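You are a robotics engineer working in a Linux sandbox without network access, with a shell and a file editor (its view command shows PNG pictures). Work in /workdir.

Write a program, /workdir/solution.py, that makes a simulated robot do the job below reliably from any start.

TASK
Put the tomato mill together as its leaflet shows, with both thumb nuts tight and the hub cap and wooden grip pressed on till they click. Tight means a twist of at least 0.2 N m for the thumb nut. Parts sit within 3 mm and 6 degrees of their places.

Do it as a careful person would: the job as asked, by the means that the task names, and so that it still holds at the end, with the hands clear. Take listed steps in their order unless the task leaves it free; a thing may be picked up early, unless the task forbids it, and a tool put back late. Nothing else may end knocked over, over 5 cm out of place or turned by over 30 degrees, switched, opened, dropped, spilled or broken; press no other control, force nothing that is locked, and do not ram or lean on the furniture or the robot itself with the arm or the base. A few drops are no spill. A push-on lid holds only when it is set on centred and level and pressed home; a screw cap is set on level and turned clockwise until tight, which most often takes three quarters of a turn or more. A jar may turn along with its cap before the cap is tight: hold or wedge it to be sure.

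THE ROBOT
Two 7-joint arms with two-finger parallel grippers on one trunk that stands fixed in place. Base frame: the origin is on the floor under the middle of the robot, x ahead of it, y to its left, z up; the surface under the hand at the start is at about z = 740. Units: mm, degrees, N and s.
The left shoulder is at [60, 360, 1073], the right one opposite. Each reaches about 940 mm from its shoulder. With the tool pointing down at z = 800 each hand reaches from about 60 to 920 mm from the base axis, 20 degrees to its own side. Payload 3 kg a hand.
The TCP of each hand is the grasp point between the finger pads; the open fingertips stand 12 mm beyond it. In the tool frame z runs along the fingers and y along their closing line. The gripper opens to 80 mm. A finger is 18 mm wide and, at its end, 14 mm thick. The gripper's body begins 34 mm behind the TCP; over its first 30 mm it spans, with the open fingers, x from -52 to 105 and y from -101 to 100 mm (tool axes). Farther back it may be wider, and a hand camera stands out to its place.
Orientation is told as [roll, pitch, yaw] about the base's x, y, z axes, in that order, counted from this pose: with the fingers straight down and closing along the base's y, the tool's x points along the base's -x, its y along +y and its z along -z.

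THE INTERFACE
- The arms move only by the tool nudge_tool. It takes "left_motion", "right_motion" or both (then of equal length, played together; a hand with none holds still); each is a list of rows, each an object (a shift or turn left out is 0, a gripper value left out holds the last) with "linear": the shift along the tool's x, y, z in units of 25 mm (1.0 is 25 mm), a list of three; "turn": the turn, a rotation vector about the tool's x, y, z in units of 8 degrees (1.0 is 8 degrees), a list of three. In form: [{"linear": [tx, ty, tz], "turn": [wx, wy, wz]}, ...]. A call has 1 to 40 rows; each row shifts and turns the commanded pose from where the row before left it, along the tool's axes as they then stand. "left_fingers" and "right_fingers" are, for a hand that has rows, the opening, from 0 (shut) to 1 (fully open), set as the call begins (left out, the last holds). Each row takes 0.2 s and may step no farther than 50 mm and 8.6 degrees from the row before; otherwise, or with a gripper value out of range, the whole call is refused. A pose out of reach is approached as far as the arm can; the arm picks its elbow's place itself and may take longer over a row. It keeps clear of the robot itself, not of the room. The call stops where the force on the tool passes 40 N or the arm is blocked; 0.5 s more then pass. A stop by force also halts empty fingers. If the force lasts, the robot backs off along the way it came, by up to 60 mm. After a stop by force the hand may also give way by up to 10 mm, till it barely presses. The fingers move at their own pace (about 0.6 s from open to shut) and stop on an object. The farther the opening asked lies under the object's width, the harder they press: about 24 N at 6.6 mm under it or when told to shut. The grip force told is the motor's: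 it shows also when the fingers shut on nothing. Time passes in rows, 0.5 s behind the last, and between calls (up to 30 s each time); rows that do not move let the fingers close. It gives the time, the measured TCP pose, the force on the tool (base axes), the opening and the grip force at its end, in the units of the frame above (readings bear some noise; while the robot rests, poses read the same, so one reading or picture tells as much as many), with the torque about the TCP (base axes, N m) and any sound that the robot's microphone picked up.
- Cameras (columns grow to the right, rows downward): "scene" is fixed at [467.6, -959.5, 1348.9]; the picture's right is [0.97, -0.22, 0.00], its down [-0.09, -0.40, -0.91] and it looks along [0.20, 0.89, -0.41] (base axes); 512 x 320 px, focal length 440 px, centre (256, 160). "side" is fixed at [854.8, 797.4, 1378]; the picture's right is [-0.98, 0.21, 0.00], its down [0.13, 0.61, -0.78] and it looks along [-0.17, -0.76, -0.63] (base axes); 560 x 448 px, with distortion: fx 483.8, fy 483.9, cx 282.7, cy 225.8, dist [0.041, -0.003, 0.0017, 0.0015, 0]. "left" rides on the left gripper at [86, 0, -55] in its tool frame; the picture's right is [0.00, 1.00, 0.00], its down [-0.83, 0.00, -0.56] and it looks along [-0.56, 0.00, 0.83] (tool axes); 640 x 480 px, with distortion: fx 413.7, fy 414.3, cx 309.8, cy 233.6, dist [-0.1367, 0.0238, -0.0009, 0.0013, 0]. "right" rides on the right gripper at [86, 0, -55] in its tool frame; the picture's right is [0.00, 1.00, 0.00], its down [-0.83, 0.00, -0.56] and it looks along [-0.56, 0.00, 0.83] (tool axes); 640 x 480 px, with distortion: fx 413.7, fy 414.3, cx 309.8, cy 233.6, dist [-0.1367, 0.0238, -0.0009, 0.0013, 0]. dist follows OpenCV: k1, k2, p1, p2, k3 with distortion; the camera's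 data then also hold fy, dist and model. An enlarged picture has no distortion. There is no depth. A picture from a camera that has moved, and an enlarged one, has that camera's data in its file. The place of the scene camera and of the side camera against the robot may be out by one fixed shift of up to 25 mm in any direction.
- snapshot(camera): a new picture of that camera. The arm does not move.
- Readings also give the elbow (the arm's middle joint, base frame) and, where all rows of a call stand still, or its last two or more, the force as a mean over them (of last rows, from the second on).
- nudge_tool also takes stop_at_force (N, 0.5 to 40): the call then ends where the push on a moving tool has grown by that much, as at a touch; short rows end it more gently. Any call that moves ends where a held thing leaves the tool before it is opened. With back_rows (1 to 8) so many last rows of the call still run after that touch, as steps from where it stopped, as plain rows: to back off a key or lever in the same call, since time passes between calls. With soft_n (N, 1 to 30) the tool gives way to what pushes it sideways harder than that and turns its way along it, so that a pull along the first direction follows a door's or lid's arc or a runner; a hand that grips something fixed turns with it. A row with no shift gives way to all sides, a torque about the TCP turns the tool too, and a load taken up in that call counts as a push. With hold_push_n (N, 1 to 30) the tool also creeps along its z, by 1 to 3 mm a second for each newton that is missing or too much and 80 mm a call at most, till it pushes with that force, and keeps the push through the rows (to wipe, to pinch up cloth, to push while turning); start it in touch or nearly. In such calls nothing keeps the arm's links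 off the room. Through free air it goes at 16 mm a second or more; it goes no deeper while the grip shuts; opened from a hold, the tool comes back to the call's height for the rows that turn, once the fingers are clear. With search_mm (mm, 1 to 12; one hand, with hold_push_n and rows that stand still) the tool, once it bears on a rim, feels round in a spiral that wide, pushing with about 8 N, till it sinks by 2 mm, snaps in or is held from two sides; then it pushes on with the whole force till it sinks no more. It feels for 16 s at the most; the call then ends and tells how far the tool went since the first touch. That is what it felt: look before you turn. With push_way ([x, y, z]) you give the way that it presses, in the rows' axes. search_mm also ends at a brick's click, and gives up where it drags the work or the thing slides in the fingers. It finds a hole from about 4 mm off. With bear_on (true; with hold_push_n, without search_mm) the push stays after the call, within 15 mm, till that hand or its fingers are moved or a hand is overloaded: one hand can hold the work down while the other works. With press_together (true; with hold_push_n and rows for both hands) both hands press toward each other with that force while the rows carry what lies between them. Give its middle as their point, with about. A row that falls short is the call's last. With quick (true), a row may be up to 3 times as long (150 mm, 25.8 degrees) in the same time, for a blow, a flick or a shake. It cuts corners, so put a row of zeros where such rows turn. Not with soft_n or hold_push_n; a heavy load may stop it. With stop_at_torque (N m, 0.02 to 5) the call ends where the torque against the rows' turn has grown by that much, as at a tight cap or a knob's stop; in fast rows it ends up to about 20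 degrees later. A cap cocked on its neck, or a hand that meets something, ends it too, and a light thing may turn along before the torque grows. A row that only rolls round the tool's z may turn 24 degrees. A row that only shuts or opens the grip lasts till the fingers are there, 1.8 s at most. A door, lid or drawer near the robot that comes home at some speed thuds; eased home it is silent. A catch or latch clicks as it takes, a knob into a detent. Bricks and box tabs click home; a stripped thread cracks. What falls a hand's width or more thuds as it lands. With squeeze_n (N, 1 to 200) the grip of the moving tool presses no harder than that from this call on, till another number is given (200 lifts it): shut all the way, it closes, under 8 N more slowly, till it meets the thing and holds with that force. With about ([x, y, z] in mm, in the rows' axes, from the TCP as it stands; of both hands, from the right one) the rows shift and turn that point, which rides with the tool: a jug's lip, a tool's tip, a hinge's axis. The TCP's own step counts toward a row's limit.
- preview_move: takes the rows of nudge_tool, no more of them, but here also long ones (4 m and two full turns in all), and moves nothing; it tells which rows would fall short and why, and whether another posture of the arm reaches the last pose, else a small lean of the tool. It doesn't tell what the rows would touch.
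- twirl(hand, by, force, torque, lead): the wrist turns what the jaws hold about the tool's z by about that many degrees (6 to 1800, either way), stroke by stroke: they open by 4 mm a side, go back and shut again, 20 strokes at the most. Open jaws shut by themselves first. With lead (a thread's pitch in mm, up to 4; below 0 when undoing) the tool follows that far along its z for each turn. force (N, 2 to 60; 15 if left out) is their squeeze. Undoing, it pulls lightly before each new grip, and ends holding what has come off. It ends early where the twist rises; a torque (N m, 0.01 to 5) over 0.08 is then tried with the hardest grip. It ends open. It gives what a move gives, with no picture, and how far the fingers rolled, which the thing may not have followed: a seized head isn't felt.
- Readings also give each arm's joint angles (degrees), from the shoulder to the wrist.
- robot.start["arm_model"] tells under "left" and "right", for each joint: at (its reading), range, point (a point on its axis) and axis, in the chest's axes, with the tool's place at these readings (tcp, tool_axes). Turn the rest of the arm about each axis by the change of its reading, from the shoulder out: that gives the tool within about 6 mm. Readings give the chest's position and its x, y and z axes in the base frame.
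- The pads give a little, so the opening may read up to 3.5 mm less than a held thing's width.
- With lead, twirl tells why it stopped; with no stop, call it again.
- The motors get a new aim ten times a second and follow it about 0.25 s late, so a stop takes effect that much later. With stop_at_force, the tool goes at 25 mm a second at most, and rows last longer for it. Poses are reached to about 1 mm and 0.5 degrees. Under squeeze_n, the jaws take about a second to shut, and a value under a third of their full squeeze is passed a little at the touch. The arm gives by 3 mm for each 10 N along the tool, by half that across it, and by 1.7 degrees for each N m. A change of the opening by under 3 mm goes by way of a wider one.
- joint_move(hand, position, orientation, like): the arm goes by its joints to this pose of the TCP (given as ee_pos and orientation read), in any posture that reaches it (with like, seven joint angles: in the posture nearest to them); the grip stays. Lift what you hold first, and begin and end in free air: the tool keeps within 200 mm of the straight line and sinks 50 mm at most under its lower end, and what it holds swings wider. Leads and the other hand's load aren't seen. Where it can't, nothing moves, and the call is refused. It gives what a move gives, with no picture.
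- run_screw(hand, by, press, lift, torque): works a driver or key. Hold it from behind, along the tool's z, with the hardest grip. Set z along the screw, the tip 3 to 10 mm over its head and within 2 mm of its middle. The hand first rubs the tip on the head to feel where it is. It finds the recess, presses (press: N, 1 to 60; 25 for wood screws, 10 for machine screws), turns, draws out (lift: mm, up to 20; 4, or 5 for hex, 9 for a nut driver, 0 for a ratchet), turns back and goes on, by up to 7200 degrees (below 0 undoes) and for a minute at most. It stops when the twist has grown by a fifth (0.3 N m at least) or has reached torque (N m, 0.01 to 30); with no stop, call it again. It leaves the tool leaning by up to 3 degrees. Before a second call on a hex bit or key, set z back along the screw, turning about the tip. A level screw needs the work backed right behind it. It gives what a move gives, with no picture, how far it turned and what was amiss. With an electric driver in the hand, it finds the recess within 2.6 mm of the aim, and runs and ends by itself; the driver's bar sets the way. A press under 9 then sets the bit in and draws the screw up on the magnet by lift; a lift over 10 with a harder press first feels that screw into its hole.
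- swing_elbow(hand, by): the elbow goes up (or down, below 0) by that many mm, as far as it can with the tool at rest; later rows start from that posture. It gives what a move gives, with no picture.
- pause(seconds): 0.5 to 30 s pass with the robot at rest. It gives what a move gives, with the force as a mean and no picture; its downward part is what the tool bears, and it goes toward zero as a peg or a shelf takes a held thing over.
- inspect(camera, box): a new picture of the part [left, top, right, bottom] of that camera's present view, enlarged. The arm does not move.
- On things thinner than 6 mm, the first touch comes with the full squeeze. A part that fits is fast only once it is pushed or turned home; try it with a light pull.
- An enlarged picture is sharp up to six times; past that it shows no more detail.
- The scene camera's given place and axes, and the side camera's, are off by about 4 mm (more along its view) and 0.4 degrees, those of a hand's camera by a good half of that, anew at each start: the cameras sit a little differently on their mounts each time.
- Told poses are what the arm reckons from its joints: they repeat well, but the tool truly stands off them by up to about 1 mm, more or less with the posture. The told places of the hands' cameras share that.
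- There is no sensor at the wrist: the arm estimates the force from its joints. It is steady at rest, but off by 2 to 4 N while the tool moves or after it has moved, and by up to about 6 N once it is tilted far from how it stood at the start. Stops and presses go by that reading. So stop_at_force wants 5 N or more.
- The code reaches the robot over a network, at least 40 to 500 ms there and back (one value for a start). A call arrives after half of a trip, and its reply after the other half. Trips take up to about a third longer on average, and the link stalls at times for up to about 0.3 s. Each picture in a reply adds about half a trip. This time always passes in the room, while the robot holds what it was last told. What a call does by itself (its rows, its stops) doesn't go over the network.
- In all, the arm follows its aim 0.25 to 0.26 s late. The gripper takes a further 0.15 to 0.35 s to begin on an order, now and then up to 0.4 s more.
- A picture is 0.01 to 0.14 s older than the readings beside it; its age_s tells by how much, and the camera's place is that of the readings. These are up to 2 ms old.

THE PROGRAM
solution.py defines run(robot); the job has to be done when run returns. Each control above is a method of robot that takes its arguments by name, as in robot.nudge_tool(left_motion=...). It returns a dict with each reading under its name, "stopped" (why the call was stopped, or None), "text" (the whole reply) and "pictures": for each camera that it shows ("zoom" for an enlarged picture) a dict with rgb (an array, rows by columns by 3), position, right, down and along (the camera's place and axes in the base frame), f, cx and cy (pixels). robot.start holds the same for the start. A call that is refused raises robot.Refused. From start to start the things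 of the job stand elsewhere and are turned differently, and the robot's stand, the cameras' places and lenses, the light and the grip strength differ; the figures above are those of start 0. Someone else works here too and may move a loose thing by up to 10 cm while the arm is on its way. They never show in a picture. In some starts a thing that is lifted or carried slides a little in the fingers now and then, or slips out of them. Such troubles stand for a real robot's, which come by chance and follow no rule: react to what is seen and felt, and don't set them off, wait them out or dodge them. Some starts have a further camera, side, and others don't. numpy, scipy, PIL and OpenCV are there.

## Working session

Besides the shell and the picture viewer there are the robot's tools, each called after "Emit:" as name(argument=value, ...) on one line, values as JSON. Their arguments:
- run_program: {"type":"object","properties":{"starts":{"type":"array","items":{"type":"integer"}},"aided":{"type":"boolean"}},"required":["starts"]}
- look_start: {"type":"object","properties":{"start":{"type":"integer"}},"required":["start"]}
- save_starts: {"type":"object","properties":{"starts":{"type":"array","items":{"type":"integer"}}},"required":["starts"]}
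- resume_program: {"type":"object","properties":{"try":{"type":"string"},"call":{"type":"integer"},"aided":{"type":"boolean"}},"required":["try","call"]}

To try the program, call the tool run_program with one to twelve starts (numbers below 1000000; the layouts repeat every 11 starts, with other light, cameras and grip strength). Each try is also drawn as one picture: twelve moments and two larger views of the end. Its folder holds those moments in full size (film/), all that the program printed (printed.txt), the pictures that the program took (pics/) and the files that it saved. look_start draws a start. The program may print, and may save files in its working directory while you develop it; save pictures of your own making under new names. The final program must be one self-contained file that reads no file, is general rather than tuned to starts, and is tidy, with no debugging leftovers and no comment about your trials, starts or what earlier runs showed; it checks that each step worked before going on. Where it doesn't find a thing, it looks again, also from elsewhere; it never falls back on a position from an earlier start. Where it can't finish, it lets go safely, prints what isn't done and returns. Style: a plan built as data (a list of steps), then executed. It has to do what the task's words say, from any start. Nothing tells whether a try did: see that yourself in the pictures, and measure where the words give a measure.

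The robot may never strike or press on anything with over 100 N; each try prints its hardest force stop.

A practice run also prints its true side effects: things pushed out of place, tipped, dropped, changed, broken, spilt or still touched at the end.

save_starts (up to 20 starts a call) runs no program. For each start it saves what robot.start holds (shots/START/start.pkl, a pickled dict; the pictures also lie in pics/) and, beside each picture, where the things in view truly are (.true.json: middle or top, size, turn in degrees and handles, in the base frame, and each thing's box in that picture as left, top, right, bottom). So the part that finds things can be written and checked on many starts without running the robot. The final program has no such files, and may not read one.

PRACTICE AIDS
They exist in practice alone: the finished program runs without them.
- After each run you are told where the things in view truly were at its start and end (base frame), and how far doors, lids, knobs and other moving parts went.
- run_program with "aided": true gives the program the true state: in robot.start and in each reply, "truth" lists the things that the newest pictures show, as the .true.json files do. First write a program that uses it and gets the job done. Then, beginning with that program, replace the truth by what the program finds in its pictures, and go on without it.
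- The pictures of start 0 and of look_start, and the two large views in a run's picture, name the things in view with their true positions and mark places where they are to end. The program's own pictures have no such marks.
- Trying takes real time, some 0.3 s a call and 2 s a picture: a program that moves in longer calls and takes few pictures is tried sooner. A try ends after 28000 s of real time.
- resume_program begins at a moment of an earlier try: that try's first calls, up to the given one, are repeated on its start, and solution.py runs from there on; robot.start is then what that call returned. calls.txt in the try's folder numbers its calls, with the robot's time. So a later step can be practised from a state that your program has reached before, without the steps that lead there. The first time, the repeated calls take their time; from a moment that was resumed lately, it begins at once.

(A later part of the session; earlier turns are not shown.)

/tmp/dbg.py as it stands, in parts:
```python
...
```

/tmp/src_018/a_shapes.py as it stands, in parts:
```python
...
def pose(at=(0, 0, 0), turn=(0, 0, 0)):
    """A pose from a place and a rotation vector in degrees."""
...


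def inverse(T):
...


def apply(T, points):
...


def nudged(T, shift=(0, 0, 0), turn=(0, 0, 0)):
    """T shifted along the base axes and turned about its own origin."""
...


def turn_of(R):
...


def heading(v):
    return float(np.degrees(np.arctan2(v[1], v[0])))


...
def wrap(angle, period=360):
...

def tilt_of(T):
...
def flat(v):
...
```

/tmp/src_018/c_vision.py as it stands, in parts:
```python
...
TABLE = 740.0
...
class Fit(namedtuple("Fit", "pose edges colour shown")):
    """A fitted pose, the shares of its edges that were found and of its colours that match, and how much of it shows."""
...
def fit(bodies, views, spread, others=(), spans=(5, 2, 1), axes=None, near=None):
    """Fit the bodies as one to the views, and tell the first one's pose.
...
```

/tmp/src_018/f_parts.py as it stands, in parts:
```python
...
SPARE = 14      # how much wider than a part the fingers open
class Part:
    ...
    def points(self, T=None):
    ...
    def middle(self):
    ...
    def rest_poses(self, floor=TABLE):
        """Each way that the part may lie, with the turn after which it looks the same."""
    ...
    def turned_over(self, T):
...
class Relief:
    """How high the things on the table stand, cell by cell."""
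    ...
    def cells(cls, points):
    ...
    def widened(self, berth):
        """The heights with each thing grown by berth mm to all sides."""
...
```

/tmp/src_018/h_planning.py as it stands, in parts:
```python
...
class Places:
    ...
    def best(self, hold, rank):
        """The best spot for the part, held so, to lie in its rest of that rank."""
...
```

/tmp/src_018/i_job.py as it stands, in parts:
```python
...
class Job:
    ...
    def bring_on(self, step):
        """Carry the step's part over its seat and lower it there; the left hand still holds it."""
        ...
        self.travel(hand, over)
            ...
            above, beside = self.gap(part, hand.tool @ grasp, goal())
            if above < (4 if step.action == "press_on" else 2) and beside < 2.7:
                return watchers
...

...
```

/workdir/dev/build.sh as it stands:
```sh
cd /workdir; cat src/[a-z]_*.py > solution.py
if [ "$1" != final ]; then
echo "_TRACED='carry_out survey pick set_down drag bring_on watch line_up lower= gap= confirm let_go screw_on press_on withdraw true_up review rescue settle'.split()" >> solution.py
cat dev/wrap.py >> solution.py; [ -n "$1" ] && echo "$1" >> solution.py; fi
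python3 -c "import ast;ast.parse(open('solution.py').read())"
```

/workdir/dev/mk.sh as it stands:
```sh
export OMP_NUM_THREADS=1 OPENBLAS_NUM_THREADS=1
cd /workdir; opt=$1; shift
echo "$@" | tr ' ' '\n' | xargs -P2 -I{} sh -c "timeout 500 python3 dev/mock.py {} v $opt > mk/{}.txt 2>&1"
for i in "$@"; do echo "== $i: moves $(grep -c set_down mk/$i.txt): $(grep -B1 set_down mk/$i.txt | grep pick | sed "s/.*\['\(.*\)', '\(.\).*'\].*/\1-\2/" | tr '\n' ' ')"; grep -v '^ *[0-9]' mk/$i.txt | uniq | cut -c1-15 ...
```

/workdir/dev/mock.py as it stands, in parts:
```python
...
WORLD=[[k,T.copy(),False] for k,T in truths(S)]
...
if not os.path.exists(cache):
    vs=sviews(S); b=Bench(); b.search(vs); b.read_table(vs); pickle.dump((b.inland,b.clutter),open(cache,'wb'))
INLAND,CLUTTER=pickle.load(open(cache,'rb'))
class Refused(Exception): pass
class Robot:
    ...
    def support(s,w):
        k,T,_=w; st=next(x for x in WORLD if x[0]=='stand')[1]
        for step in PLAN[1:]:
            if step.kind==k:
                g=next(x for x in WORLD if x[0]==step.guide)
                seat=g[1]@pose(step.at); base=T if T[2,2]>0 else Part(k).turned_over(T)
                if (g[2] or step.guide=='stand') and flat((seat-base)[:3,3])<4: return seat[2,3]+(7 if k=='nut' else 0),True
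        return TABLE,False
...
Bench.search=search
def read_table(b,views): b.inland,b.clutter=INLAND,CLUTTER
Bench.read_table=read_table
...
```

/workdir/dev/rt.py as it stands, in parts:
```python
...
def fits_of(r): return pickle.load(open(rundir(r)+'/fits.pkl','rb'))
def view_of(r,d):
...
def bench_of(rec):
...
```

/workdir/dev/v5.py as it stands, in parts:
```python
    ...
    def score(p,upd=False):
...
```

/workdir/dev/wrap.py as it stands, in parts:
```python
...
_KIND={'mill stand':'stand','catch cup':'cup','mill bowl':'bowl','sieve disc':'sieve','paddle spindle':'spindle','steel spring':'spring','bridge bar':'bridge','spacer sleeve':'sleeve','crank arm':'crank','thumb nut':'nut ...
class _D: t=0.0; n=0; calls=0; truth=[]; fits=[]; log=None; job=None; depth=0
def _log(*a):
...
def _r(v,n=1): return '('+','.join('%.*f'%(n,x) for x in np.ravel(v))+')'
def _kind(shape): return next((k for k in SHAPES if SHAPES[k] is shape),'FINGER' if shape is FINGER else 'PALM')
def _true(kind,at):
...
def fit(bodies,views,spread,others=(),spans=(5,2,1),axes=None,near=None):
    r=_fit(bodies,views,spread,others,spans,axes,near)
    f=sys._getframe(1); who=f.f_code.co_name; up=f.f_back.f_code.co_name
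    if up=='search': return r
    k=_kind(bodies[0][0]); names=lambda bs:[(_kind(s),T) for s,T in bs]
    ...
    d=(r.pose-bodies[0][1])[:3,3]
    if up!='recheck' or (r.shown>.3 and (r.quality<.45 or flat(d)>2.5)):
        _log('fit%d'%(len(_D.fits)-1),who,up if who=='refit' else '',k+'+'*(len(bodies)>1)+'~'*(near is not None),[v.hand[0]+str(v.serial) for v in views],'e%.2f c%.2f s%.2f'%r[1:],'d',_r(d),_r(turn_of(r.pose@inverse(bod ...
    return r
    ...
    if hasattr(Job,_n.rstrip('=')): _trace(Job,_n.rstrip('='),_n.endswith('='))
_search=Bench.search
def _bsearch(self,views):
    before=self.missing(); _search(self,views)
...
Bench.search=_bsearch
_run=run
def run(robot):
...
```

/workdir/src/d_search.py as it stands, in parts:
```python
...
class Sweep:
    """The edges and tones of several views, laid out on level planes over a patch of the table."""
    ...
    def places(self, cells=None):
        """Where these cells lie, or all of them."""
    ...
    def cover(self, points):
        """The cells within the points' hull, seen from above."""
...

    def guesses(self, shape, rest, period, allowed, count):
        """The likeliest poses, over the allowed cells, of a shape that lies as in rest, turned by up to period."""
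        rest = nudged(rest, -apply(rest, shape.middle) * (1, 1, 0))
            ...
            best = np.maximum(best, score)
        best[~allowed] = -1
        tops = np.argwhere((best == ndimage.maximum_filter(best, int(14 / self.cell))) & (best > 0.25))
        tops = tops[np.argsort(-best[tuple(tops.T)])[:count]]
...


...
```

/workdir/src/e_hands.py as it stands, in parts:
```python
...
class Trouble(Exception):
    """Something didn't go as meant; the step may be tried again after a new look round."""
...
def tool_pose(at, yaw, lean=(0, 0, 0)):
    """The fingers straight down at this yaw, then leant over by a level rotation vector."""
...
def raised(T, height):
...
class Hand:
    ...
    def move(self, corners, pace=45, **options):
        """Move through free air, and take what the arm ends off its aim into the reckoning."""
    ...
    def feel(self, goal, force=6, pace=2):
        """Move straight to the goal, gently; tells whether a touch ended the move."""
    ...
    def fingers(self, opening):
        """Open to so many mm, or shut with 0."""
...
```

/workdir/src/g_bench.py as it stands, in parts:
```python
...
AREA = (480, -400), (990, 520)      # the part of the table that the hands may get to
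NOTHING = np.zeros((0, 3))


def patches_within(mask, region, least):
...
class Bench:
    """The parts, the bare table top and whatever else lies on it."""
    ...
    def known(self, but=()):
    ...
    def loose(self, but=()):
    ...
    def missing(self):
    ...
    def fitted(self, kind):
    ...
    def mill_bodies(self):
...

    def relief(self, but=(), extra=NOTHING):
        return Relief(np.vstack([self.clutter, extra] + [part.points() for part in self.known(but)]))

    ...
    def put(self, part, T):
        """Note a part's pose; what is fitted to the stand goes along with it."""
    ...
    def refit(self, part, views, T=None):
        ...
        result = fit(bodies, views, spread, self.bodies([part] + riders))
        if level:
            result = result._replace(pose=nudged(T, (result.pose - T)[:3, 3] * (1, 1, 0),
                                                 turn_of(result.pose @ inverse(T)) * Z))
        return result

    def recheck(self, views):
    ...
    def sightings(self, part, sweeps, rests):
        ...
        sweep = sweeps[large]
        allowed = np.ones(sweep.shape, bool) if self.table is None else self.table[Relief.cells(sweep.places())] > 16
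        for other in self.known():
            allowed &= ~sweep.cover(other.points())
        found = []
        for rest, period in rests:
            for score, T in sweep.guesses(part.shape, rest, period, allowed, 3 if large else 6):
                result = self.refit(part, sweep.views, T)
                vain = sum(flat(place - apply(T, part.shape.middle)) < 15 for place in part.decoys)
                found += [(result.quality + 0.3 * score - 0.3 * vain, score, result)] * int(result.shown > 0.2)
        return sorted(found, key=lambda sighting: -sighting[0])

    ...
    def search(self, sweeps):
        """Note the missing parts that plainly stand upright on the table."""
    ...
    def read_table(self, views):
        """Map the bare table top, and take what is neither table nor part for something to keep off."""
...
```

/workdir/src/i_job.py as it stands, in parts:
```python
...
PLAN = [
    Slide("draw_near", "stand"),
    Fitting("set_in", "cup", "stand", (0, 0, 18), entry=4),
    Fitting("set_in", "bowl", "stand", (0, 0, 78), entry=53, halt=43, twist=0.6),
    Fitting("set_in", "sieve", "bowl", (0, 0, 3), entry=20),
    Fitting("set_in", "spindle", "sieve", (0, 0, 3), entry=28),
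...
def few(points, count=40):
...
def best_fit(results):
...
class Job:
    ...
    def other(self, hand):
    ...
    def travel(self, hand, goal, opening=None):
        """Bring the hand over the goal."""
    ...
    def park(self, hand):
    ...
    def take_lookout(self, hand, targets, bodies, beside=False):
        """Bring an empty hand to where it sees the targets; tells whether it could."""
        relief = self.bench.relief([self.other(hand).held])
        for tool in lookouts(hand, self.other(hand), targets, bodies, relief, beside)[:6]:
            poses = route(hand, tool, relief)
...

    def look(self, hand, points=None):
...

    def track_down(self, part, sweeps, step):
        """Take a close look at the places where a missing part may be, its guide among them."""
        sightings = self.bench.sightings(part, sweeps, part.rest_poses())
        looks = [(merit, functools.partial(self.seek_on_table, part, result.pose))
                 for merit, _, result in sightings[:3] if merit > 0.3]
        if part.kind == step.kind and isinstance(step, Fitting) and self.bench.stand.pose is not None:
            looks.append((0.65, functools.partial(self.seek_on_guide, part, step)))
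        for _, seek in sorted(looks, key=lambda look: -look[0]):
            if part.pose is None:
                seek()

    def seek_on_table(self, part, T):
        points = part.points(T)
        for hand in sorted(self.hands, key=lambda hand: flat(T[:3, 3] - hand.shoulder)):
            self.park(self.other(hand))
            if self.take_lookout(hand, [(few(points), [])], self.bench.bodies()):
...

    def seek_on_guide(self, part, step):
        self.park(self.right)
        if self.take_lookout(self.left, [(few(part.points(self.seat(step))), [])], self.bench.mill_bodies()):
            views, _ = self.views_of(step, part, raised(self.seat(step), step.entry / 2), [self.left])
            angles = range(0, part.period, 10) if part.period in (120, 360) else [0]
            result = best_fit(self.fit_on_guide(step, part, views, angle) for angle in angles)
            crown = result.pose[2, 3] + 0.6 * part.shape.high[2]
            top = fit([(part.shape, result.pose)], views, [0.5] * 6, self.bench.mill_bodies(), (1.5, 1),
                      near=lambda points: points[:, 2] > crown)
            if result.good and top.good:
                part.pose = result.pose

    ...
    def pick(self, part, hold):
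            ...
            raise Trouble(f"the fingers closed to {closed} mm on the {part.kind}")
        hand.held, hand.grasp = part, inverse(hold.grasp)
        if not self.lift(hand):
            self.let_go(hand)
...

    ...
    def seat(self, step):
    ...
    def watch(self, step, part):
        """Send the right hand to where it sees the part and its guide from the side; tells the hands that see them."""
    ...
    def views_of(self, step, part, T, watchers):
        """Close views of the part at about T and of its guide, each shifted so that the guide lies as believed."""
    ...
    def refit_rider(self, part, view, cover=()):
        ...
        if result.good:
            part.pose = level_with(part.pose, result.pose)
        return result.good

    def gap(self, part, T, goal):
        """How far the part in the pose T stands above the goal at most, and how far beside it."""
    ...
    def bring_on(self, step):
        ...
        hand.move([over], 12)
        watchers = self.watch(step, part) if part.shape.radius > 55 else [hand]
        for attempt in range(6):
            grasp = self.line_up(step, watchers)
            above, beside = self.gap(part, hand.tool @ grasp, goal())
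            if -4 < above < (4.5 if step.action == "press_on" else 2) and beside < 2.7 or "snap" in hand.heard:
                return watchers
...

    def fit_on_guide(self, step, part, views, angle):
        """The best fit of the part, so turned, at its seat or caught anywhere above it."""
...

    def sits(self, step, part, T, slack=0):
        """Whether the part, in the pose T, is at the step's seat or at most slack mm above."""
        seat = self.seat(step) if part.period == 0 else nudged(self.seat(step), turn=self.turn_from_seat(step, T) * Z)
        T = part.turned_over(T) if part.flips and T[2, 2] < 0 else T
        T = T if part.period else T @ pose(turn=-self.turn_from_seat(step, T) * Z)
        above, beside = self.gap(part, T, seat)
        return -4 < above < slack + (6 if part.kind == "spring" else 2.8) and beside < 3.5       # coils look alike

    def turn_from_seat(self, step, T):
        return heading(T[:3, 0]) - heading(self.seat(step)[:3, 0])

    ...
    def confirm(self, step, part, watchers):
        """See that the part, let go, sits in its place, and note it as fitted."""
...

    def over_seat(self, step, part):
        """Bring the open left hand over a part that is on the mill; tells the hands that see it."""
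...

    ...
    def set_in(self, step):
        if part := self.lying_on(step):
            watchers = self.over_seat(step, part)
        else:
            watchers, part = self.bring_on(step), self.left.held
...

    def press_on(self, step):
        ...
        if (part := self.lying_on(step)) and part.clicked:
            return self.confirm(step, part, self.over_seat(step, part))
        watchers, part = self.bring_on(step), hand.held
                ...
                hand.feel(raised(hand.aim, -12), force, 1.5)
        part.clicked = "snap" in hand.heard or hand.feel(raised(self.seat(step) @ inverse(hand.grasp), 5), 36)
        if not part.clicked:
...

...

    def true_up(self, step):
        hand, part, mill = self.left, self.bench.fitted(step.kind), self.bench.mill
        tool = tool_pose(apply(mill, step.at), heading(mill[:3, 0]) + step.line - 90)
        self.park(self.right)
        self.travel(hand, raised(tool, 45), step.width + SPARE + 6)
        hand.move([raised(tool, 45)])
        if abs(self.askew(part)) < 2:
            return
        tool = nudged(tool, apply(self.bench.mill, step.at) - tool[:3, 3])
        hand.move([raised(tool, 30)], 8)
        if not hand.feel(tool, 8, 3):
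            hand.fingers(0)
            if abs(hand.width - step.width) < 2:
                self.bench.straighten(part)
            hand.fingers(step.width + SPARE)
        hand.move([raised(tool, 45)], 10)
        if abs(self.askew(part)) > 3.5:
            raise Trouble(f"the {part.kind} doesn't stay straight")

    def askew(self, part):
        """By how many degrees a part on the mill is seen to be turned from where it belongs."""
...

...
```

```bash
cd /workdir && cat > dev/ed.py <<'E'
def sub(path,a,b,n=1):
    path='/workdir/src/'+path; s=open(path).read(); assert s.count(a)==n or (n==0 and a in s),(path,a,s.count(a))
    open(path,'w').write(s.replace(a,b))
def between(path,a,b,new):
    path='/workdir/src/'+path; s=open(path).read(); i=s.index(a); j=s.index(b,i+1) if b else len(s)
    open(path,'w').write(s[:i]+new+s[j:])
E
python3 - <<'E'
exec(open('/workdir/dev/ed.py').read())
sub('a_shapes.py','''def heading(v):''','''def slid_to(T, other):
    """T moved toward the other pose as far as a level slide and a turn about the vertical go."""
    return nudged(T, (other - T)[:3, 3] * (1, 1, 0), turn_of(other @ inverse(T)) * Z)


def heading(v):''')
sub('g_bench.py','''        if level:
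            result = result._replace(pose=nudged(T, (result.pose - T)[:3, 3] * (1, 1, 0),
                                                 turn_of(result.pose @ inverse(T)) * Z))
        return result
''','''        return result._replace(pose=slid_to(T, result.pose)) if level else result
''')
sub('g_bench.py','''    def relief(self, but=(), extra=NOTHING):''','''    def mill_points(self):
        return np.vstack([NOTHING] + [part.points() for part in self.known(self.loose())])

    def relief(self, but=(), extra=NOTHING):''')
p='i_job.py'
sub(p,'level_with(','slid_to(')
sub(p,'''        relief = self.bench.relief([self.other(hand).held])
''','''        relief = self.bench.relief([self.other(hand).held], np.vstack([points for points, _ in targets]))
''')
between(p,'    def track_down(','    def seek_on_table(','''    def track_down(self, part, sweeps, step):
        """Take a close look at the places where a missing part may be, its guide among them."""
        bench = self.bench
        sightings = bench.sightings(part, sweeps, part.rest_poses())
        if part is bench.stand and sightings and sightings[0].fit.quality > 0.33:
            bench.put(part, sightings[0].fit.pose)
        looks = [(sighting.merit, functools.partial(self.seek_on_table, part, sighting.fit.pose))
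                 for sighting in sightings[:3] if sighting.merit > 0.3]
        if part.kind == step.kind and isinstance(step, Fitting):
            looks.append((0.65, functools.partial(self.seek_on_guide, part, step)))
        for _, seek in sorted(looks, key=lambda look: -look[0]):
            if part.pose is None and bench.stand.pose is not None:
                seek()

''')
between(p,'    def seek_on_guide(','    # -----','''    def seek_on_guide(self, part, step):
        views, _ = self.views_of(step, part, raised(self.seat(step), step.entry / 2), self.face_seat(step, part))
        angles = range(0, part.period, 10) if part.period in (120, 360) else [0]
        result = best_fit(self.fit_on_guide(step, part, views, angle) for angle in angles)
        crown = result.pose[2, 3] + 0.6 * part.shape.high[2]
        top = fit([(part.shape, result.pose)], views, [0.5] * 6, self.bench.mill_bodies(), (1.5, 1),
                  near=lambda points: points[:, 2] > crown)
        if result.good and top.good:
            part.pose = result.pose

''')
between(p,'    def sits(','    def turn_from_seat','''    def sits(self, step, part, T, slack=0):
        """Whether the part, in the pose T, is at the step's seat or at most slack mm above."""
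        T = part.turned_over(T) if part.flips and T[2, 2] < 0 else T
        above, beside = self.gap(part, T, nudged(self.seat(step), turn=self.turn_from_seat(step, T) * Z))
        return -4 < above < slack + (6 if part.kind == "spring" else 2.8) and beside < 3.5       # coils look alike

''')
between(p,'    def over_seat(','    # -----','''    def face_seat(self, step, part):
        """Bring the empty left hand to where it sees the step's seat; tells the hands that see it."""
        self.park(self.right)
        if not self.take_lookout(self.left, [(few(part.points(self.seat(step))), [])], self.bench.mill_bodies()):
            raise Trouble(f"there is no view of the {part.kind}'s place")
        return [self.left]

''')
sub(p,'watchers = self.over_seat(step, part)','watchers = self.face_seat(step, part)')
sub(p,'self.confirm(step, part, self.over_seat(step, part))','self.confirm(step, part, self.face_seat(step, part))')
sub(p,'''            self.over_seat(step, part)
''','''            self.park(self.right)
            over = tool_pose(self.seat(step)[:3, 3] + 60 * Z, -40)
            self.travel(hand, over, part.width + SPARE)
            hand.move([over])
''')
sub(p,''' or hand.feel(raised(self.seat(step) @ inverse(hand.grasp), 5), 36)''','')
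sub(p,''' and beside < 2.7 or "snap" in hand.heard:''',''' and beside < 2.7:''')
sub(p,'''                watchers = self.watch(step, part)
        raise''','''                watchers = self.watch(step, part)
            if "snap" in hand.heard:
                return watchers
        raise''')
sub(p,'''        hand.held, hand.grasp = part, inverse(hold.grasp)
''','''        hand.held, hand.grasp, part.clicked = part, inverse(hold.grasp), False
''')
between(p,'    def true_up(','    def askew(','''    def true_up(self, step):
        hand, part = self.left, self.bench.fitted(step.kind)
        place = lambda: tool_pose(apply(self.bench.mill, step.at), heading(self.bench.mill[:3, 0]) + step.line - 90)
        self.park(self.right)
        self.travel(hand, raised(place(), 45), step.width + SPARE + 6)
        hand.move([raised(place(), 45)])
        turn, tool = self.askew(part), place()
        hand.move([raised(tool, 30)], 8)
        if not hand.feel(tool, 8, 3):
            hand.fingers(0)
            if abs(hand.width - step.width) < 2:
                part.pose = nudged(part.pose, turn=-turn * Z)
            hand.fingers(step.width + SPARE)
        hand.move([raised(tool, 45)], 10)
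        if abs(self.askew(part)) > 5:
            raise Trouble(f"the {part.kind} doesn't stay straight")

''')
p='g_bench.py'
sub(p,'''NOTHING = np.zeros((0, 3))
''','''NOTHING = np.zeros((0, 3))
Sighting = namedtuple("Sighting", "merit score fit")
''')
sub(p,'''                found += [(result.quality + 0.3 * score - 0.3 * vain, score, result)] * int(result.shown > 0.2)
        return sorted(found, key=lambda sighting: -sighting[0])''','''                if result.shown > 0.2:
                    found.append(Sighting(result.quality + 0.3 * score - 0.3 * vain, score, result))
        return sorted(found, key=lambda sighting: -sighting.merit)''')
E
cat > dev/v13.py <<'E'
exec(open('/workdir/dev/rt.py').read())
for s in range(1,9):
    r=f'018_start{s}'; F=fits_of(r); recs=[f for f in F if f['who']=='search']
    vs0=[view_of(r,d) for d in recs[0]['views']]; b0=bench_of(recs[0]); b0.read_table(vs0[:4])
    for n,rec in enumerate(recs[1:]):
        if any(T is not None and abs(np.linalg.det(T)-1)>1e-3 for k,T,f in rec['parts']): continue
        vs=[view_of(r,d) for d in rec['views']]; b=bench_of(rec); b.table=b0.table
        sw=[Sweep(vs,*AREA,c) for c in(1.5,3)]
        ps=[p for p in b.parts if p.kind in rec['missing'] and not p.fitted][:1]+[b.stand]*(sum(p.fitted for p in b.parts)>2 and b.stand.pose is not None)
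        for p in ps:
            T=p.pose; p.pose=None; t=time.process_time(); S=b.sightings(p,sw,p.rest_poses())
            print(s,n,p.kind,sum(q.fitted for q in b.parts),None if T is None else apply(T,p.shape.middle).round()[:2],'%.1fs'%(time.process_time()-t),' | '.join('%s t%d m%.2f sc%.2f q%.2f'%(apply(x.fit.pose,p.shape.middle).round()[:2].astype(int),tilt_of(x.fit.pose),x.merit,x.score,x.fit.quality) for x in S[:3 if p is not b.stand else 2])); p.pose=T
E
export OMP_NUM_THREADS=1 OPENBLAS_NUM_THREADS=1; python3 dev/v13.py
```

```text
1 0 bowl 2 [841. 342.] 1.1s [841 342] t0 m0.73 sc0.95 q0.44 | [824 346] t0 m0.46 sc0.69 q0.25 | [815 344] t0 m0.43 sc0.69 q0.22
1 1 stand 4 [764. 128.] 1.4s [765 130] t0 m0.61 sc0.62 q0.43 | [763 130] t0 m0.58 sc0.60 q0.41
1 2 spindle 4 [785. 353.] 3.1s [785 353] t0 m0.80 sc0.80 q0.56 | [768 491] t0 m0.46 sc0.53 q0.30 | [744 486] t0 m0.43 sc0.56 q0.27
1 2 stand 4 [764. 128.] 1.6s [764 130] t0 m0.64 sc0.63 q0.45 | [764 130] t0 m0.63 sc0.60 q0.45
3 0 cup 1 [614. 224.] 1.4s [614 224] t0 m0.91 sc1.07 q0.59 | [865 204] t0 m0.32 sc0.44 q0.18 | [877  46] t0 m0.32 sc0.48 q0.17
3 1 bowl 1 [817. 307.] 1.1s [817 307] t0 m0.76 sc0.96 q0.47 | [793 314] t0 m0.42 sc0.70 q0.21 | [ 766 -155] t0 m0.40 sc0.67 q0.20
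3 3 bridge 8 [591. -17.] 0.8s [591 -17] t0 m1.05 sc1.01 q0.75 | [591 -34] t0 m0.80 sc0.80 q0.56 | [ 806 -328] t0 m0.31 sc0.67 q0.11
3 3 stand 8 [766. 128.] 1.5s [769 127] t0 m0.64 sc0.65 q0.45 | [769 127] t0 m0.63 sc0.63 q0.44
4 0 bridge 1 [710.  26.] 0.8s [710  26] t0 m0.96 sc0.98 q0.66 | [708  10] t0 m0.73 sc0.81 q0.49 | [ 836 -359] t0 m0.33 sc0.67 q0.13
4 1 cup 1 [669. 272.] 1.5s [669 272] t0 m0.83 sc1.04 q0.52 | [896 132] t0 m0.31 sc0.46 q0.17 | [897 125] t0 m0.30 sc0.46 q0.16
5 0 bowl 2 [934. 275.] 1.0s [934 275] t0 m0.83 sc0.93 q0.55 | [927 268] t0 m0.49 sc0.73 q0.28 | [635 430] t0 m0.38 sc0.62 q0.20
5 1 sieve 3 [699. -70.] 0.9s [699 -70] t0 m0.90 sc1.06 q0.58 | [585 420] t0 m0.43 sc0.67 q0.23 | [668 150] t0 m0.43 sc0.64 q0.24
5 1 stand 3 [768. 105.] 1.4s [770 106] t0 m0.64 sc0.65 q0.44 | [757  90] t0 m0.37 sc0.44 q0.24
6 0 spring 1 [ 803. -146.] 2.6s [ 869 -276] t90 m0.74 sc0.64 q0.54 | [ 804 -146] t0 m0.59 sc0.51 q0.44 | [ 856 -276] t89 m0.58 sc0.62 q0.39
6 1 spring 7 [568. 442.] 2.1s [ 869 -278] t88 m0.68 sc0.63 q0.50 | [695 -35] t89 m0.59 sc0.74 q0.37 | [ 735 -351] t89 m0.56 sc0.64 q0.36
6 1 stand 7 [786. 123.] 1.0s [786 125] t0 m0.59 sc0.58 q0.41 | [787 125] t0 m0.58 sc0.59 q0.40
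6 2 spring 7 [566. 445.] 2.2s [ 869 -277] t89 m0.69 sc0.63 q0.50 | [ 735 -249] t88 m0.62 sc0.63 q0.43 | [ 856 -277] t89 m0.59 sc0.64 q0.40
6 2 stand 7 [786. 123.] 2.0s [786 126] t0 m0.60 sc0.60 q0.42 | [783 126] t0 m0.51 sc0.59 q0.34
```

```bash
cd /workdir && python3 - <<'E'
exec(open('/workdir/dev/ed.py').read())
sub('d_search.py','''    def guesses(self, shape, rest, period, allowed, count):
        """The likeliest poses, over the allowed cells, of a shape that lies as in rest, turned by up to period."""''',
'''    def guesses(self, shape, rest, period, doubt, count):
        """The likeliest poses of a shape that lies as in rest, turned by up to period; doubt lowers a cell's score."""''')
sub('d_search.py','''        best[~allowed] = -1
''','''        best -= doubt
''')
sub('g_bench.py','''        allowed = np.ones(sweep.shape, bool) if self.table is None else self.table[Relief.cells(sweep.places())] > 16
        for other in self.known():
            allowed &= ~sweep.cover(other.points())
''','''        cells = Relief.cells(sweep.places())
        doubt = 0.2 * (Relief(self.clutter).widened(10)[cells] > TABLE)
        if self.table is not None:
            doubt[self.table[cells] < 16] = 2
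        for other in self.known():
            doubt[sweep.cover(other.points())] = 2
''')
sub('g_bench.py','rest, period, allowed, 3','rest, period, doubt, 3')
sub('g_bench.py','Sighting(result.quality + 0.3 * score - 0.3 * vain, score, result)','Sighting(0.6 * result.quality + 0.6 * score - 0.3 * vain, score, result)')
sub('i_job.py','if sighting.merit > 0.3]','if sighting.merit > 0.4]')
s=open('/workdir/dev/mock.py').read()
s=s.replace("b.search(vs); b.read_table(vs); pickle.dump((b.inland,b.clutter),open(cache,'wb'))","b.search([Sweep(vs,*AREA,c) for c in(1.5,3)]); b.read_table(vs); pickle.dump((b.inland,b.clutter,b.table),open(cache,'wb'))").replace("INLAND,CLUTTER=pickle","INLAND,CLUTTER,TBL=pickle")
s=s.replace("def read_table(b,views): b.inland,b.clutter=INLAND,CLUTTER","""def read_table(b,views): b.inland,b.clutter,b.table,b.mapped=INLAND,CLUTTER,TBL,True
def sightings(b,part,sweeps,rests):
    out=[]
    for w in WORLD:
        if w[0]==part.kind and not w[2] and not any(q.kind==w[0] and flat(q.middle()-apply(w[1],q.shape.middle))<8 for q in b.known()):
            if w[1][2,2]<-.99 and part.flips: w[1]=part.turned_over(w[1])
            out.append(Sighting(.9,.9,Fit(w[1].copy(),.8,.8,.8)))
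    return out
Bench.sightings=sightings""")
s=s.replace("""        s.t+=n
""","""        s.t+=n
        if 'stop_at_torque' in k: stopped='the torque grew'
""")
s=s.replace("for step in PLAN[1:]:\n            if step.kind==k:","for step in PLAN[1:]:\n            if step.kind==k and isinstance(step,Fitting):")
open('/workdir/dev/mock.py','w').write(s)
E
rm dev/cache_*; sed -i "s/_TRACED='.*'.split/_TRACED='carry_out survey pick set_down drag bring_on watch line_up lower= confirm let_go screw_on press_on lift= true_up askew= holds_twist= seek_on_table seek_on_guide take_lookout= gap='.split/" dev/build.sh
sed -i 's/_search=Bench.search/_search=Bench.search\n_sightings=Bench.sightings/' dev/wrap.py; python3 - <<'E'
s=open('/workdir/dev/wrap.py').read()
i=s.index('def _bsearch'); j=s.index('_run=run')
s=s[:i]+'''def _rec(self,views,missing):
    _D.fits.append(dict(t=_D.t,who='search',missing=missing,parts=[(p.kind,p.pose,p.fitted) for p in self.parts],views=[dict(serial=v.serial,zoom=v.zoom,hand=v.hand,tool=v.tool,opening=v.opening,camera=v.camera,grey=v.grey,blockers=[(_kind(s),T) for s,T in v.blockers]) for v in views]))
def _bsearch(self,sweeps):
    before=self.missing(); _search(self,sweeps)
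    _log('search: missing',[p.kind for p in self.missing()]); _rec(self,sweeps[0].views,[p.kind for p in before])
def _bsight(self,part,sweeps,rests,*a):
    r=_sightings(self,part,sweeps,rests,*a)
    if sys._getframe(1).f_code.co_name!='search':
        _rec(self,sweeps[0].views,[part.kind]); at=apply(r[0].fit.pose,part.shape.middle) if r else np.zeros(3)
        _log('sightings%d'%(len(_D.fits)-1),part.kind,' | '.join('%s t%d m%.2f sc%.2f q%.2f'%(_r(apply(x.fit.pose,part.shape.middle),0),tilt_of(x.fit.pose),x.merit,x.score,x.fit.quality) for x in r[:3]),_true(part.kind,at))
    return r
Bench.search=_bsearch; Bench.sightings=_bsight
'''+s[j:]
s=s.replace("""    f=sys._getframe(1); who=f.f_code.co_name; up=f.f_back.f_code.co_name
    if up=='search': return r""","""    f=sys._getframe(1); names=[]
    while f and len(names)<3:
        if not f.f_code.co_name.startswith('<') and f.f_code.co_name not in('g','best_fit'): names.append(f.f_code.co_name)
        f=f.f_back
    who,up=names[:2]
    if who=='fit_after': who,up=names[1:]
    if up=='sightings' or names[2]=='search': return r""")
s=s.replace("""    if up!='recheck' or (r.shown>.3 and (r.quality<.45 or flat(d)>2.5)):
        _log(""","""    multi=who in('see_held','fit_on_guide') or up=='turned_best'
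    if multi and _D.best and _D.best[0]==(who,_D.calls) and _D.best[1]>=r.quality: return r
    _D.best=((who,_D.calls),r.quality)
    if up!='recheck' or (r.shown>.3 and (r.quality<.4 or flat(d)>2.5)):
        _log(""").replace("class _D: t=0.0;","class _D: best=None; t=0.0;")
open('/workdir/dev/wrap.py','w').write(s)
E
export OMP_NUM_THREADS=1 OPENBLAS_NUM_THREADS=1; time sh dev/mk.sh x 0 3 4 7
```

```text
== 0: moves 6: bridge-l spindle-r grip-r nut-l sieve-r spring-r 
   !! rams nut 7.0
nut: the nut isn't seen sitting in its place
   !! rams nut 7.0
nut: the nut isn't seen sitting in its place
   !! rams nut 7.0
nut: the nut isn't seen sitting in its place
   !! rams nut 7.0
nut: the nut isn't seen sitting in its place
   !! rams nut 7.0
nut: the nut isn't seen sitting in its place
   !! rams nut 7.0
nut: the nut isn't seen sitting in its place
   !! rams nut 7.0
nut: the nut isn't seen sitting in its place
== 3: moves 6: bridge-l sieve-r spindle-r sleeve-l sleeve-l spring-r 
   !! rams nut 7.0
nut: the nut isn't seen sitting in its place
   !! rams nut 7.0
nut: the nut isn't seen sitting in its place
   !! rams nut 7.0
nut: the nut isn't seen sitting in its place
   !! rams nut 7.0
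nut: the nut isn't seen sitting in its place
   !! rams nut 7.0
nut: the nut isn't seen sitting in its place
   !! rams nut 7.0
nut: the nut isn't seen sitting in its place
   !! rams nut 7.0
nut: the nut isn't seen sitting in its place
== 4: moves 4: bridge-l sieve-r spindle-r spring-r 
   !! rams nut 7.0
nut: the nut isn't seen sitting in its place
   !! rams nut 7.0
nut: the nut isn't seen sitting in its place
   !! rams nut 7.0
nut: the nut isn't seen sitting in its place
   !! rams nut 7.0
nut: the nut isn't seen sitting in its place
   !! rams nut 7.0
nut: the nut isn't seen sitting in its place
   !! rams nut 7.0
nut: the nut isn't seen sitting in its place
   !! rams nut 7.0
nut: the nut isn't seen sitting in its place
== 7: moves 4: bridge-l spindle-r sieve-r spring-r 
   !! rams nut 7.0
nut: the nut isn't seen sitting in its place
   !! rams nut 7.0
nut: the nut isn't seen sitting in its place
   !! rams nut 7.0
nut: the nut isn't seen sitting in its place
   !! rams nut 7.0
nut: the nut isn't seen sitting in its place
   !! rams nut 7.0
nut: the nut isn't seen sitting in its place
   !! rams nut 7.0
nut: the nut isn't seen sitting in its place
   !! rams nut 7.0
nut: the nut isn't seen sitting in its place
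real	1m57.880s
user	3m29.289s
sys	0m2.733s
```

```bash
cd /workdir && python3 - <<'E'
s=open('/workdir/dev/mock.py').read()
s=s.replace("return seat[2,3]+(7 if k=='nut' else 0),True","return seat[2,3]+(7 if k=='nut' and not any(x[0]=='nut' and x[2] and x[1][2,3]<seat[2,3]+6 and flat((x[1]-seat)[:3,3])<4 for x in WORLD) else 0),True")
open('/workdir/dev/mock.py','w').write(s)
E
export OMP_NUM_THREADS=1 OPENBLAS_NUM_THREADS=1; time sh dev/mk.sh x 0 3; sh dev/mk.sh slip 1 2 5 6
```

```text
== 0: moves 8: bridge-l spindle-r grip-r nut-l sieve-r spring-r nut-r cap-r 
START 0 time 963 calls 508 pics 124 cpu 49 fitted 13
== 3: moves 9: bridge-l sieve-r spindle-r sleeve-l sleeve-l spring-r nut-r cap-r grip-r 
START 3 time 982 calls 525 pics 127 cpu 53 fitted 13
== 1: moves 7: bridge-l sleeve-l spindle-r sieve-r spring-r grip-r 
   ** slip cap [611. -76. 750.] 0.0
   !! hand left hits cap 3.4 [600. -73. 768.]
cap: the cap slipped out of the fingers
   !! dropped cap 3.3
START 1 time 961 calls 511 pics 129 cpu 84 fitted 13
== 2: moves 5: bridge-l spindle-r grip-r sieve-r spring-r 
   ** slip cup [642. 247. 740.] 1.0
cup: the cup slipped out of the fingers
   ** slip grip [767.  -7. 740.] 1.0
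grip: the grip slipped out of the fingers
grip: neither hand can get at the grip
Not done: grip, crank
START 2 time 988 calls 533 pics 148 cpu 92 fitted 12
== 5: moves 6: bridge-l spindle-r nut-l sieve-r spindle-r spring-r 
   ** slip cup [596. 264. 740.] 1.0
cup: the cup slipped out of the fingers
   ** slip nut [631. 203. 754.] -1.0
nut: the nut slipped out of the fingers
nut: neither hand can get at the nut
Not done: nut, spindle, crank, cap, grip, crank
START 5 time 842 calls 479 pics 132 cpu 89 fitted 9
== 6: moves 9: sieve-r spindle-r spindle-r spring-r crank-l spring-r cap-r grip-r 
   ** slip bridge [599. -21. 740.] 1.0
stand: the bridge slipped out of the fingers
   ** slip spindle [750. -11. 740.] 1.0
spindle: the spindle slipped out of the fingers
   ** slip spring [704. -47. 750.] 0.0
spring: the spring slipped out of the fingers
START 6 time 1089 calls 588 pics 148 cpu 91 fitted 13
real	0m54.083s
user	1m41.145s
sys	0m0.959s
```

```bash
cd /workdir && sh dev/build.sh "TRIES=5"
```

```text
(no output)
```

Emit:
run_program(starts=[2,4,9,10,11,12], aided=true)

```text
start 2: the program ran to its end; ended at 131 s after 62 calls; force stops 0; side effects: none; picture: runs/020_start2/film.png
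truly, at the start (base frame, mm): mill stand middle [812.0, 108.0, 828.0], turned -92.0 degrees; catch cup middle [707.0, 293.0, 766.0], turned -86.0 degrees; mill bowl middle [848.0, 329.0, 765.0], turned -82.0 degrees; sieve disc middle [890.0, -61.0, 750.0], turned -65.0 degrees; paddle spindle middle [778.0, -58.0, 791.0], turned -77.0 degrees; steel spring middle [813.0, -141.0, 760.0], turned -94.0 degrees; bridge bar middle [684.0, 114.0, 746.0], turned -90.0 degrees; spacer sleeve middle [582.0, 158.0, 751.0], turned -112.0 degrees; spacer sleeve middle [638.0, 131.0, 751.0], turned -107.0 degrees; crank arm middle [695.0, -45.0, 754.0], turned -109.0 degrees; thumb nut middle [627.0, 81.0, 747.0], turned -5.0 degrees; thumb nut middle [599.0, 16.0, 747.0], turned -23.0 degrees; hub cap middle [686.0, -118.0, 747.0], turned -97.0 degrees; wooden grip middle [872.0, -173.0, 758.0], turned -89.0 degrees; drying rod middle [810.0, -249.0, 758.0], turned -90.0 degrees; drying rod middle [810.0, -222.0, 758.0], turned -90.0 degrees
truly, at the end (base frame, mm): mill stand middle [812.0, 108.0, 828.0], turned -92.0 degrees; catch cup middle [707.0, 293.0, 766.0], turned -86.0 degrees; mill bowl middle [848.0, 329.0, 765.0], turned -82.0 degrees; sieve disc middle [890.0, -61.0, 750.0], turned -65.0 degrees; paddle spindle middle [778.0, -58.0, 791.0], turned -77.0 degrees; steel spring middle [813.0, -141.0, 760.0], turned -94.0 degrees; bridge bar middle [729.0, 102.0, 746.0], turned -89.0 degrees; spacer sleeve middle [582.0, 158.0, 751.0], turned -112.0 degrees; spacer sleeve middle [638.0, 131.0, 751.0], turned -107.0 degrees; crank arm middle [695.0, -45.0, 754.0], turned -109.0 degrees; thumb nut middle [627.0, 81.0, 747.0], turned -5.0 degrees; thumb nut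 middle [599.0, 16.0, 747.0], turned -23.0 degrees; hub cap middle [686.0, -118.0, 747.0], turned -97.0 degrees; wooden grip middle [872.0, -173.0, 758.0], turned -89.0 degrees; notched rail middle [650.0, -530.0, 751.0], turned -90.0 degrees
stand: the bridge can't be seen where last found
stand: neither hand can get at the bridge
stand: neither hand can get at the bridge
stand: neither hand can get at the bridge
stand: neither hand can get at the bridge
Not done: stand, cup, bowl, sieve, spindle, sleeve, sleeve, spring, bridge, nut, nut, spindle, crank, cap, grip, crank
sim time 130, calls 62, cpu 29

start 4: the program ran to its end; ended at 1774 s after 556 calls; force stops 0; side effects: none; picture: runs/020_start4/film.png
truly, at the start (base frame, mm): mill stand middle [814.0, 118.0, 828.0], turned -99.0 degrees; catch cup middle [671.0, 270.0, 766.0], turned -94.0 degrees; mill bowl middle [871.0, 346.0, 765.0], turned -85.0 degrees; sieve disc middle [867.0, -64.0, 750.0], turned -86.0 degrees; paddle spindle middle [763.0, -85.0, 791.0], turned -97.0 degrees; steel spring middle [811.0, -169.0, 760.0], turned -75.0 degrees; bridge bar middle [694.0, 91.0, 746.0], turned -94.0 degrees; spacer sleeve middle [571.0, 131.0, 751.0], turned -90.0 degrees; spacer sleeve middle [629.0, 166.0, 751.0], turned -69.0 degrees; crank arm middle [662.0, -79.0, 754.0], turned -88.0 degrees; thumb nut middle [606.0, 67.0, 747.0], turned 23.0 degrees; thumb nut middle [632.0, -13.0, 747.0], turned -6.0 degrees; hub cap middle [657.0, -160.0, 747.0], turned -59.0 degrees; wooden grip middle [880.0, -153.0, 758.0], turned -72.0 degrees; drying rod middle [810.0, -222.0, 758.0], turned -90.0 degrees; drying rod middle [810.0, -249.0, 758.0], turned -90.0 degrees
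truly, at the end (base frame, mm): mill stand middle [779.0, 126.0, 828.0], turned -97.0 degrees; catch cup middle [778.0, 126.0, 784.0], turned -101.0 degrees; mill bowl middle [780.0, 127.0, 843.0], turned -97.0 degrees; sieve disc middle [780.0, 126.0, 831.0], turned -167.0 degrees; paddle spindle middle [778.0, 130.0, 875.0], turned -95.0 degrees; steel spring middle [779.0, 125.0, 868.0], turned -140.0 degrees; bridge bar middle [779.0, 126.0, 896.0], turned -97.0 degrees; spacer sleeve middle [789.0, 203.0, 879.0], turned -97.0 degrees; spacer sleeve middle [769.0, 49.0, 879.0], turned -77.0 degrees; crank arm middle [776.0, 103.0, 919.0], turned -98.0 degrees; thumb nut middle [788.0, 204.0, 909.0], turned -23.0 degrees; thumb nut middle [769.0, 49.0, 909.0], turned -27.0 degrees; hub cap middle [780.0, 126.0, 925.0], turned -53.0 degrees; wooden grip middle [773.0, 78.0, 935.0], turned -81.0 degrees; notched rail middle [650.0, -530.0, 751.0], turned -90.0 degrees
spindle: the spindle can't be seen where last found
nut: the nut doesn't get tight
The mill is put together.
sim time 1774, calls 556, cpu 97

start 9: the program ran to its end; ended at 1329 s after 511 calls; force stops 0; side effects: none; picture: runs/020_start9/film.png
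truly, at the start (base frame, mm): mill stand middle [805.0, 110.0, 828.0], turned -95.0 degrees; catch cup middle [726.0, 316.0, 766.0], turned -100.0 degrees; mill bowl middle [887.0, 345.0, 765.0], turned -90.0 degrees; sieve disc middle [877.0, -62.0, 750.0], turned -88.0 degrees; paddle spindle middle [755.0, -62.0, 791.0], turned -85.0 degrees; steel spring middle [790.0, -170.0, 760.0], turned -78.0 degrees; bridge bar middle [696.0, 86.0, 746.0], turned -83.0 degrees; spacer sleeve middle [603.0, 178.0, 751.0], turned -104.0 degrees; spacer sleeve middle [661.0, 218.0, 751.0], turned -80.0 degrees; crank arm middle [665.0, -84.0, 754.0], turned -97.0 degrees; thumb nut middle [637.0, 71.0, 747.0], turned -8.0 degrees; thumb nut middle [583.0, 64.0, 747.0], turned -9.0 degrees; hub cap middle [718.0, -175.0, 747.0], turned -99.0 degrees; wooden grip middle [884.0, -166.0, 758.0], turned -118.0 degrees; drying rod middle [810.0, -222.0, 758.0], turned -90.0 degrees; drying rod middle [810.0, -249.0, 758.0], turned -90.0 degrees
truly, at the end (base frame, mm): mill stand middle [773.0, 115.0, 828.0], turned -94.0 degrees; catch cup middle [774.0, 115.0, 784.0], turned -105.0 degrees; mill bowl middle [774.0, 116.0, 843.0], turned -94.0 degrees; sieve disc middle [773.0, 116.0, 831.0], turned -153.0 degrees; paddle spindle middle [772.0, 120.0, 875.0], turned -99.0 degrees; steel spring middle [774.0, 117.0, 868.0], turned -147.0 degrees; bridge bar middle [773.0, 115.0, 896.0], turned -94.0 degrees; spacer sleeve middle [779.0, 194.0, 879.0], turned -108.0 degrees; spacer sleeve middle [767.0, 38.0, 879.0], turned -85.0 degrees; crank arm middle [772.0, 92.0, 919.0], turned -96.0 degrees; thumb nut middle [779.0, 193.0, 909.0], turned -68.0 degrees; thumb nut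 middle [768.0, 38.0, 909.0], turned -36.0 degrees; hub cap middle [774.0, 116.0, 926.0], turned -106.0 degrees; wooden grip middle [769.0, 66.0, 933.0], turned -112.0 degrees; notched rail middle [650.0, -530.0, 751.0], turned -90.0 degrees
The mill is put together.
sim time 1329, calls 511, cpu 70

start 10: the program ran to its end; ended at 1897 s after 567 calls; force stops 0; side effects: none; picture: runs/020_start10/film.png
truly, at the start (base frame, mm): mill stand middle [819.0, 110.0, 828.0], turned -83.0 degrees; catch cup middle [682.0, 345.0, 766.0], turned -72.0 degrees; mill bowl middle [854.0, 343.0, 765.0], turned -98.0 degrees; sieve disc middle [875.0, -70.0, 750.0], turned -98.0 degrees; paddle spindle middle [771.0, -82.0, 791.0], turned -81.0 degrees; steel spring middle [901.0, -179.0, 760.0], turned -82.0 degrees; bridge bar middle [717.0, 94.0, 746.0], turned -90.0 degrees; spacer sleeve middle [704.0, 224.0, 751.0], turned -114.0 degrees; spacer sleeve middle [641.0, 94.0, 751.0], turned -122.0 degrees; crank arm middle [661.0, -100.0, 754.0], turned -57.0 degrees; thumb nut middle [591.0, 104.0, 747.0], turned -3.0 degrees; thumb nut middle [600.0, 40.0, 747.0], turned -12.0 degrees; hub cap middle [617.0, -33.0, 747.0], turned -109.0 degrees; wooden grip middle [821.0, -158.0, 758.0], turned -91.0 degrees; drying rod middle [810.0, -249.0, 758.0], turned -90.0 degrees; drying rod middle [810.0, -222.0, 758.0], turned -90.0 degrees
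truly, at the end (base frame, mm): mill stand middle [758.0, 120.0, 828.0], turned -86.0 degrees; catch cup middle [758.0, 120.0, 784.0], turned -84.0 degrees; mill bowl middle [759.0, 120.0, 843.0], turned -86.0 degrees; sieve disc middle [759.0, 121.0, 831.0], turned -170.0 degrees; paddle spindle middle [763.0, 122.0, 875.0], turned 155.0 degrees; steel spring middle [758.0, 121.0, 868.0], turned -109.0 degrees; bridge bar middle [759.0, 120.0, 896.0], turned -86.0 degrees; spacer sleeve middle [765.0, 42.0, 879.0], turned -111.0 degrees; spacer sleeve middle [753.0, 199.0, 879.0], turned -163.0 degrees; crank arm middle [761.0, 97.0, 919.0], turned -86.0 degrees; thumb nut middle [764.0, 43.0, 909.0], turned -23.0 degrees; thumb nut middle [753.0, 198.0, 909.0], turned -55.0 degrees; hub cap middle [759.0, 121.0, 926.0], turned -102.0 degrees; wooden grip middle [762.0, 71.0, 933.0], turned -88.0 degrees; notched rail middle [650.0, -530.0, 751.0], turned -90.0 degrees
nut: the nut doesn't get tight
The mill is put together.
sim time 1897, calls 567, cpu 89

start 11: the program ran to its end; ended at 514 s after 307 calls; force stops 0; side effects: none; picture: runs/020_start11/film.png
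truly, at the start (base frame, mm): mill stand middle [819.0, 119.0, 828.0], turned -89.0 degrees; catch cup middle [705.0, 332.0, 766.0], turned -82.0 degrees; mill bowl middle [860.0, 332.0, 765.0], turned -90.0 degrees; sieve disc middle [878.0, -37.0, 750.0], turned -85.0 degrees; paddle spindle middle [768.0, -77.0, 791.0], turned -83.0 degrees; steel spring middle [789.0, -148.0, 760.0], turned -71.0 degrees; bridge bar middle [700.0, 154.0, 746.0], turned -98.0 degrees; spacer sleeve middle [580.0, 129.0, 751.0], turned -86.0 degrees; spacer sleeve middle [604.0, 188.0, 751.0], turned -55.0 degrees; crank arm middle [672.0, -78.0, 754.0], turned -56.0 degrees; thumb nut middle [628.0, 68.0, 747.0], turned -33.0 degrees; thumb nut middle [709.0, 14.0, 747.0], turned -19.0 degrees; hub cap middle [719.0, -163.0, 747.0], turned -124.0 degrees; wooden grip middle [876.0, -149.0, 758.0], turned -91.0 degrees; drying rod middle [810.0, -222.0, 758.0], turned -90.0 degrees
truly, at the end (base frame, mm): mill stand middle [774.0, 133.0, 828.0], turned -88.0 degrees; catch cup middle [776.0, 132.0, 784.0], turned -80.0 degrees; mill bowl middle [775.0, 134.0, 843.0], turned -88.0 degrees; sieve disc middle [878.0, -37.0, 750.0], turned -85.0 degrees; paddle spindle middle [668.0, -131.0, 791.0], turned -40.0 degrees; steel spring middle [789.0, -148.0, 760.0], turned -71.0 degrees; bridge bar middle [611.0, -127.0, 746.0], turned -77.0 degrees; spacer sleeve middle [580.0, 129.0, 751.0], turned -86.0 degrees; spacer sleeve middle [604.0, 188.0, 751.0], turned -55.0 degrees; crank arm middle [672.0, -78.0, 754.0], turned -56.0 degrees; thumb nut middle [628.0, 68.0, 747.0], turned -33.0 degrees; thumb nut middle [709.0, 14.0, 747.0], turned -19.0 degrees; hub cap middle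 [719.0, -163.0, 747.0], turned -124.0 degrees; wooden grip middle [624.0, 0.0, 758.0], turned -90.0 degrees; notched rail middle [650.0, -530.0, 751.0], turned -90.0 degrees
bowl: the bowl doesn't go home
sieve: the right hand didn't get where it was sent (out of reach)
sieve: the fingers met something on their way to the sieve
sieve: the fingers met something on their way to the sieve
sieve: neither hand can get at the sieve
sieve: neither hand can get at the sieve
Not done: sieve, spindle, sleeve, sleeve, spring, bridge, nut, nut, spindle, crank, cap, grip, crank
sim time 514, calls 307, cpu 86

start 12: the program ran to its end; ended at 1826 s after 914 calls; force stops 0; side effects: none; picture: runs/020_start12/film.png
truly, at the start (base frame, mm): mill stand middle [819.0, 120.0, 828.0], turned -83.0 degrees; catch cup middle [683.0, 332.0, 766.0], turned -67.0 degrees; mill bowl middle [839.0, 340.0, 765.0], turned -89.0 degrees; sieve disc middle [891.0, -71.0, 750.0], turned -90.0 degrees; paddle spindle middle [764.0, -62.0, 791.0], turned -78.0 degrees; steel spring middle [795.0, -175.0, 760.0], turned -118.0 degrees; bridge bar middle [709.0, 152.0, 746.0], turned -89.0 degrees; spacer sleeve middle [656.0, 250.0, 751.0], turned -107.0 degrees; spacer sleeve middle [666.0, 122.0, 751.0], turned -105.0 degrees; crank arm middle [674.0, -63.0, 754.0], turned -121.0 degrees; thumb nut middle [637.0, 75.0, 747.0], turned -11.0 degrees; thumb nut middle [693.0, 15.0, 747.0], turned -19.0 degrees; hub cap middle [600.0, -73.0, 747.0], turned -52.0 degrees; wooden grip middle [881.0, -151.0, 758.0], turned -123.0 degrees; drying rod middle [810.0, -222.0, 758.0], turned -90.0 degrees; drying rod middle [810.0, -249.0, 758.0], turned -90.0 degrees
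truly, at the end (base frame, mm): mill stand middle [766.0, 128.0, 828.0], turned -85.0 degrees; catch cup middle [766.0, 127.0, 784.0], turned -60.0 degrees; mill bowl middle [766.0, 128.0, 843.0], turned -85.0 degrees; sieve disc middle [766.0, 127.0, 831.0], turned -90.0 degrees; paddle spindle middle [769.0, 126.0, 875.0], turned 141.0 degrees; steel spring middle [765.0, 127.0, 868.0], turned -129.0 degrees; bridge bar middle [766.0, 127.0, 896.0], turned -85.0 degrees; spacer sleeve middle [772.0, 50.0, 879.0], turned -103.0 degrees; spacer sleeve middle [758.0, 205.0, 879.0], turned -145.0 degrees; crank arm middle [761.0, 103.0, 919.0], turned -100.0 degrees; thumb nut middle [773.0, 50.0, 909.0], turned -86.0 degrees; thumb nut middle [758.0, 205.0, 909.0], turned -138.0 degrees; hub cap middle [766.0, 126.0, 926.0], turned -62.0 degrees; wooden grip middle [640.0, -19.0, 758.0], turned -149.0 degrees; notched rail middle [650.0, -530.0, 751.0], turned -90.0 degrees
stand: the stand can't be seen where it was slid to
cup: the cup can't be made out between the fingers
bowl: the bowl doesn't go home
sieve: the grip slipped out of the fingers
cap: the grip can't be seen where last found
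grip: the grip doesn't go home
grip: the grip doesn't go home
grip: the grip doesn't go home
grip: the grip doesn't go home
grip: the grip didn't meet the table
Not done: grip, crank
sim time 1826, calls 914, cpu 127
```

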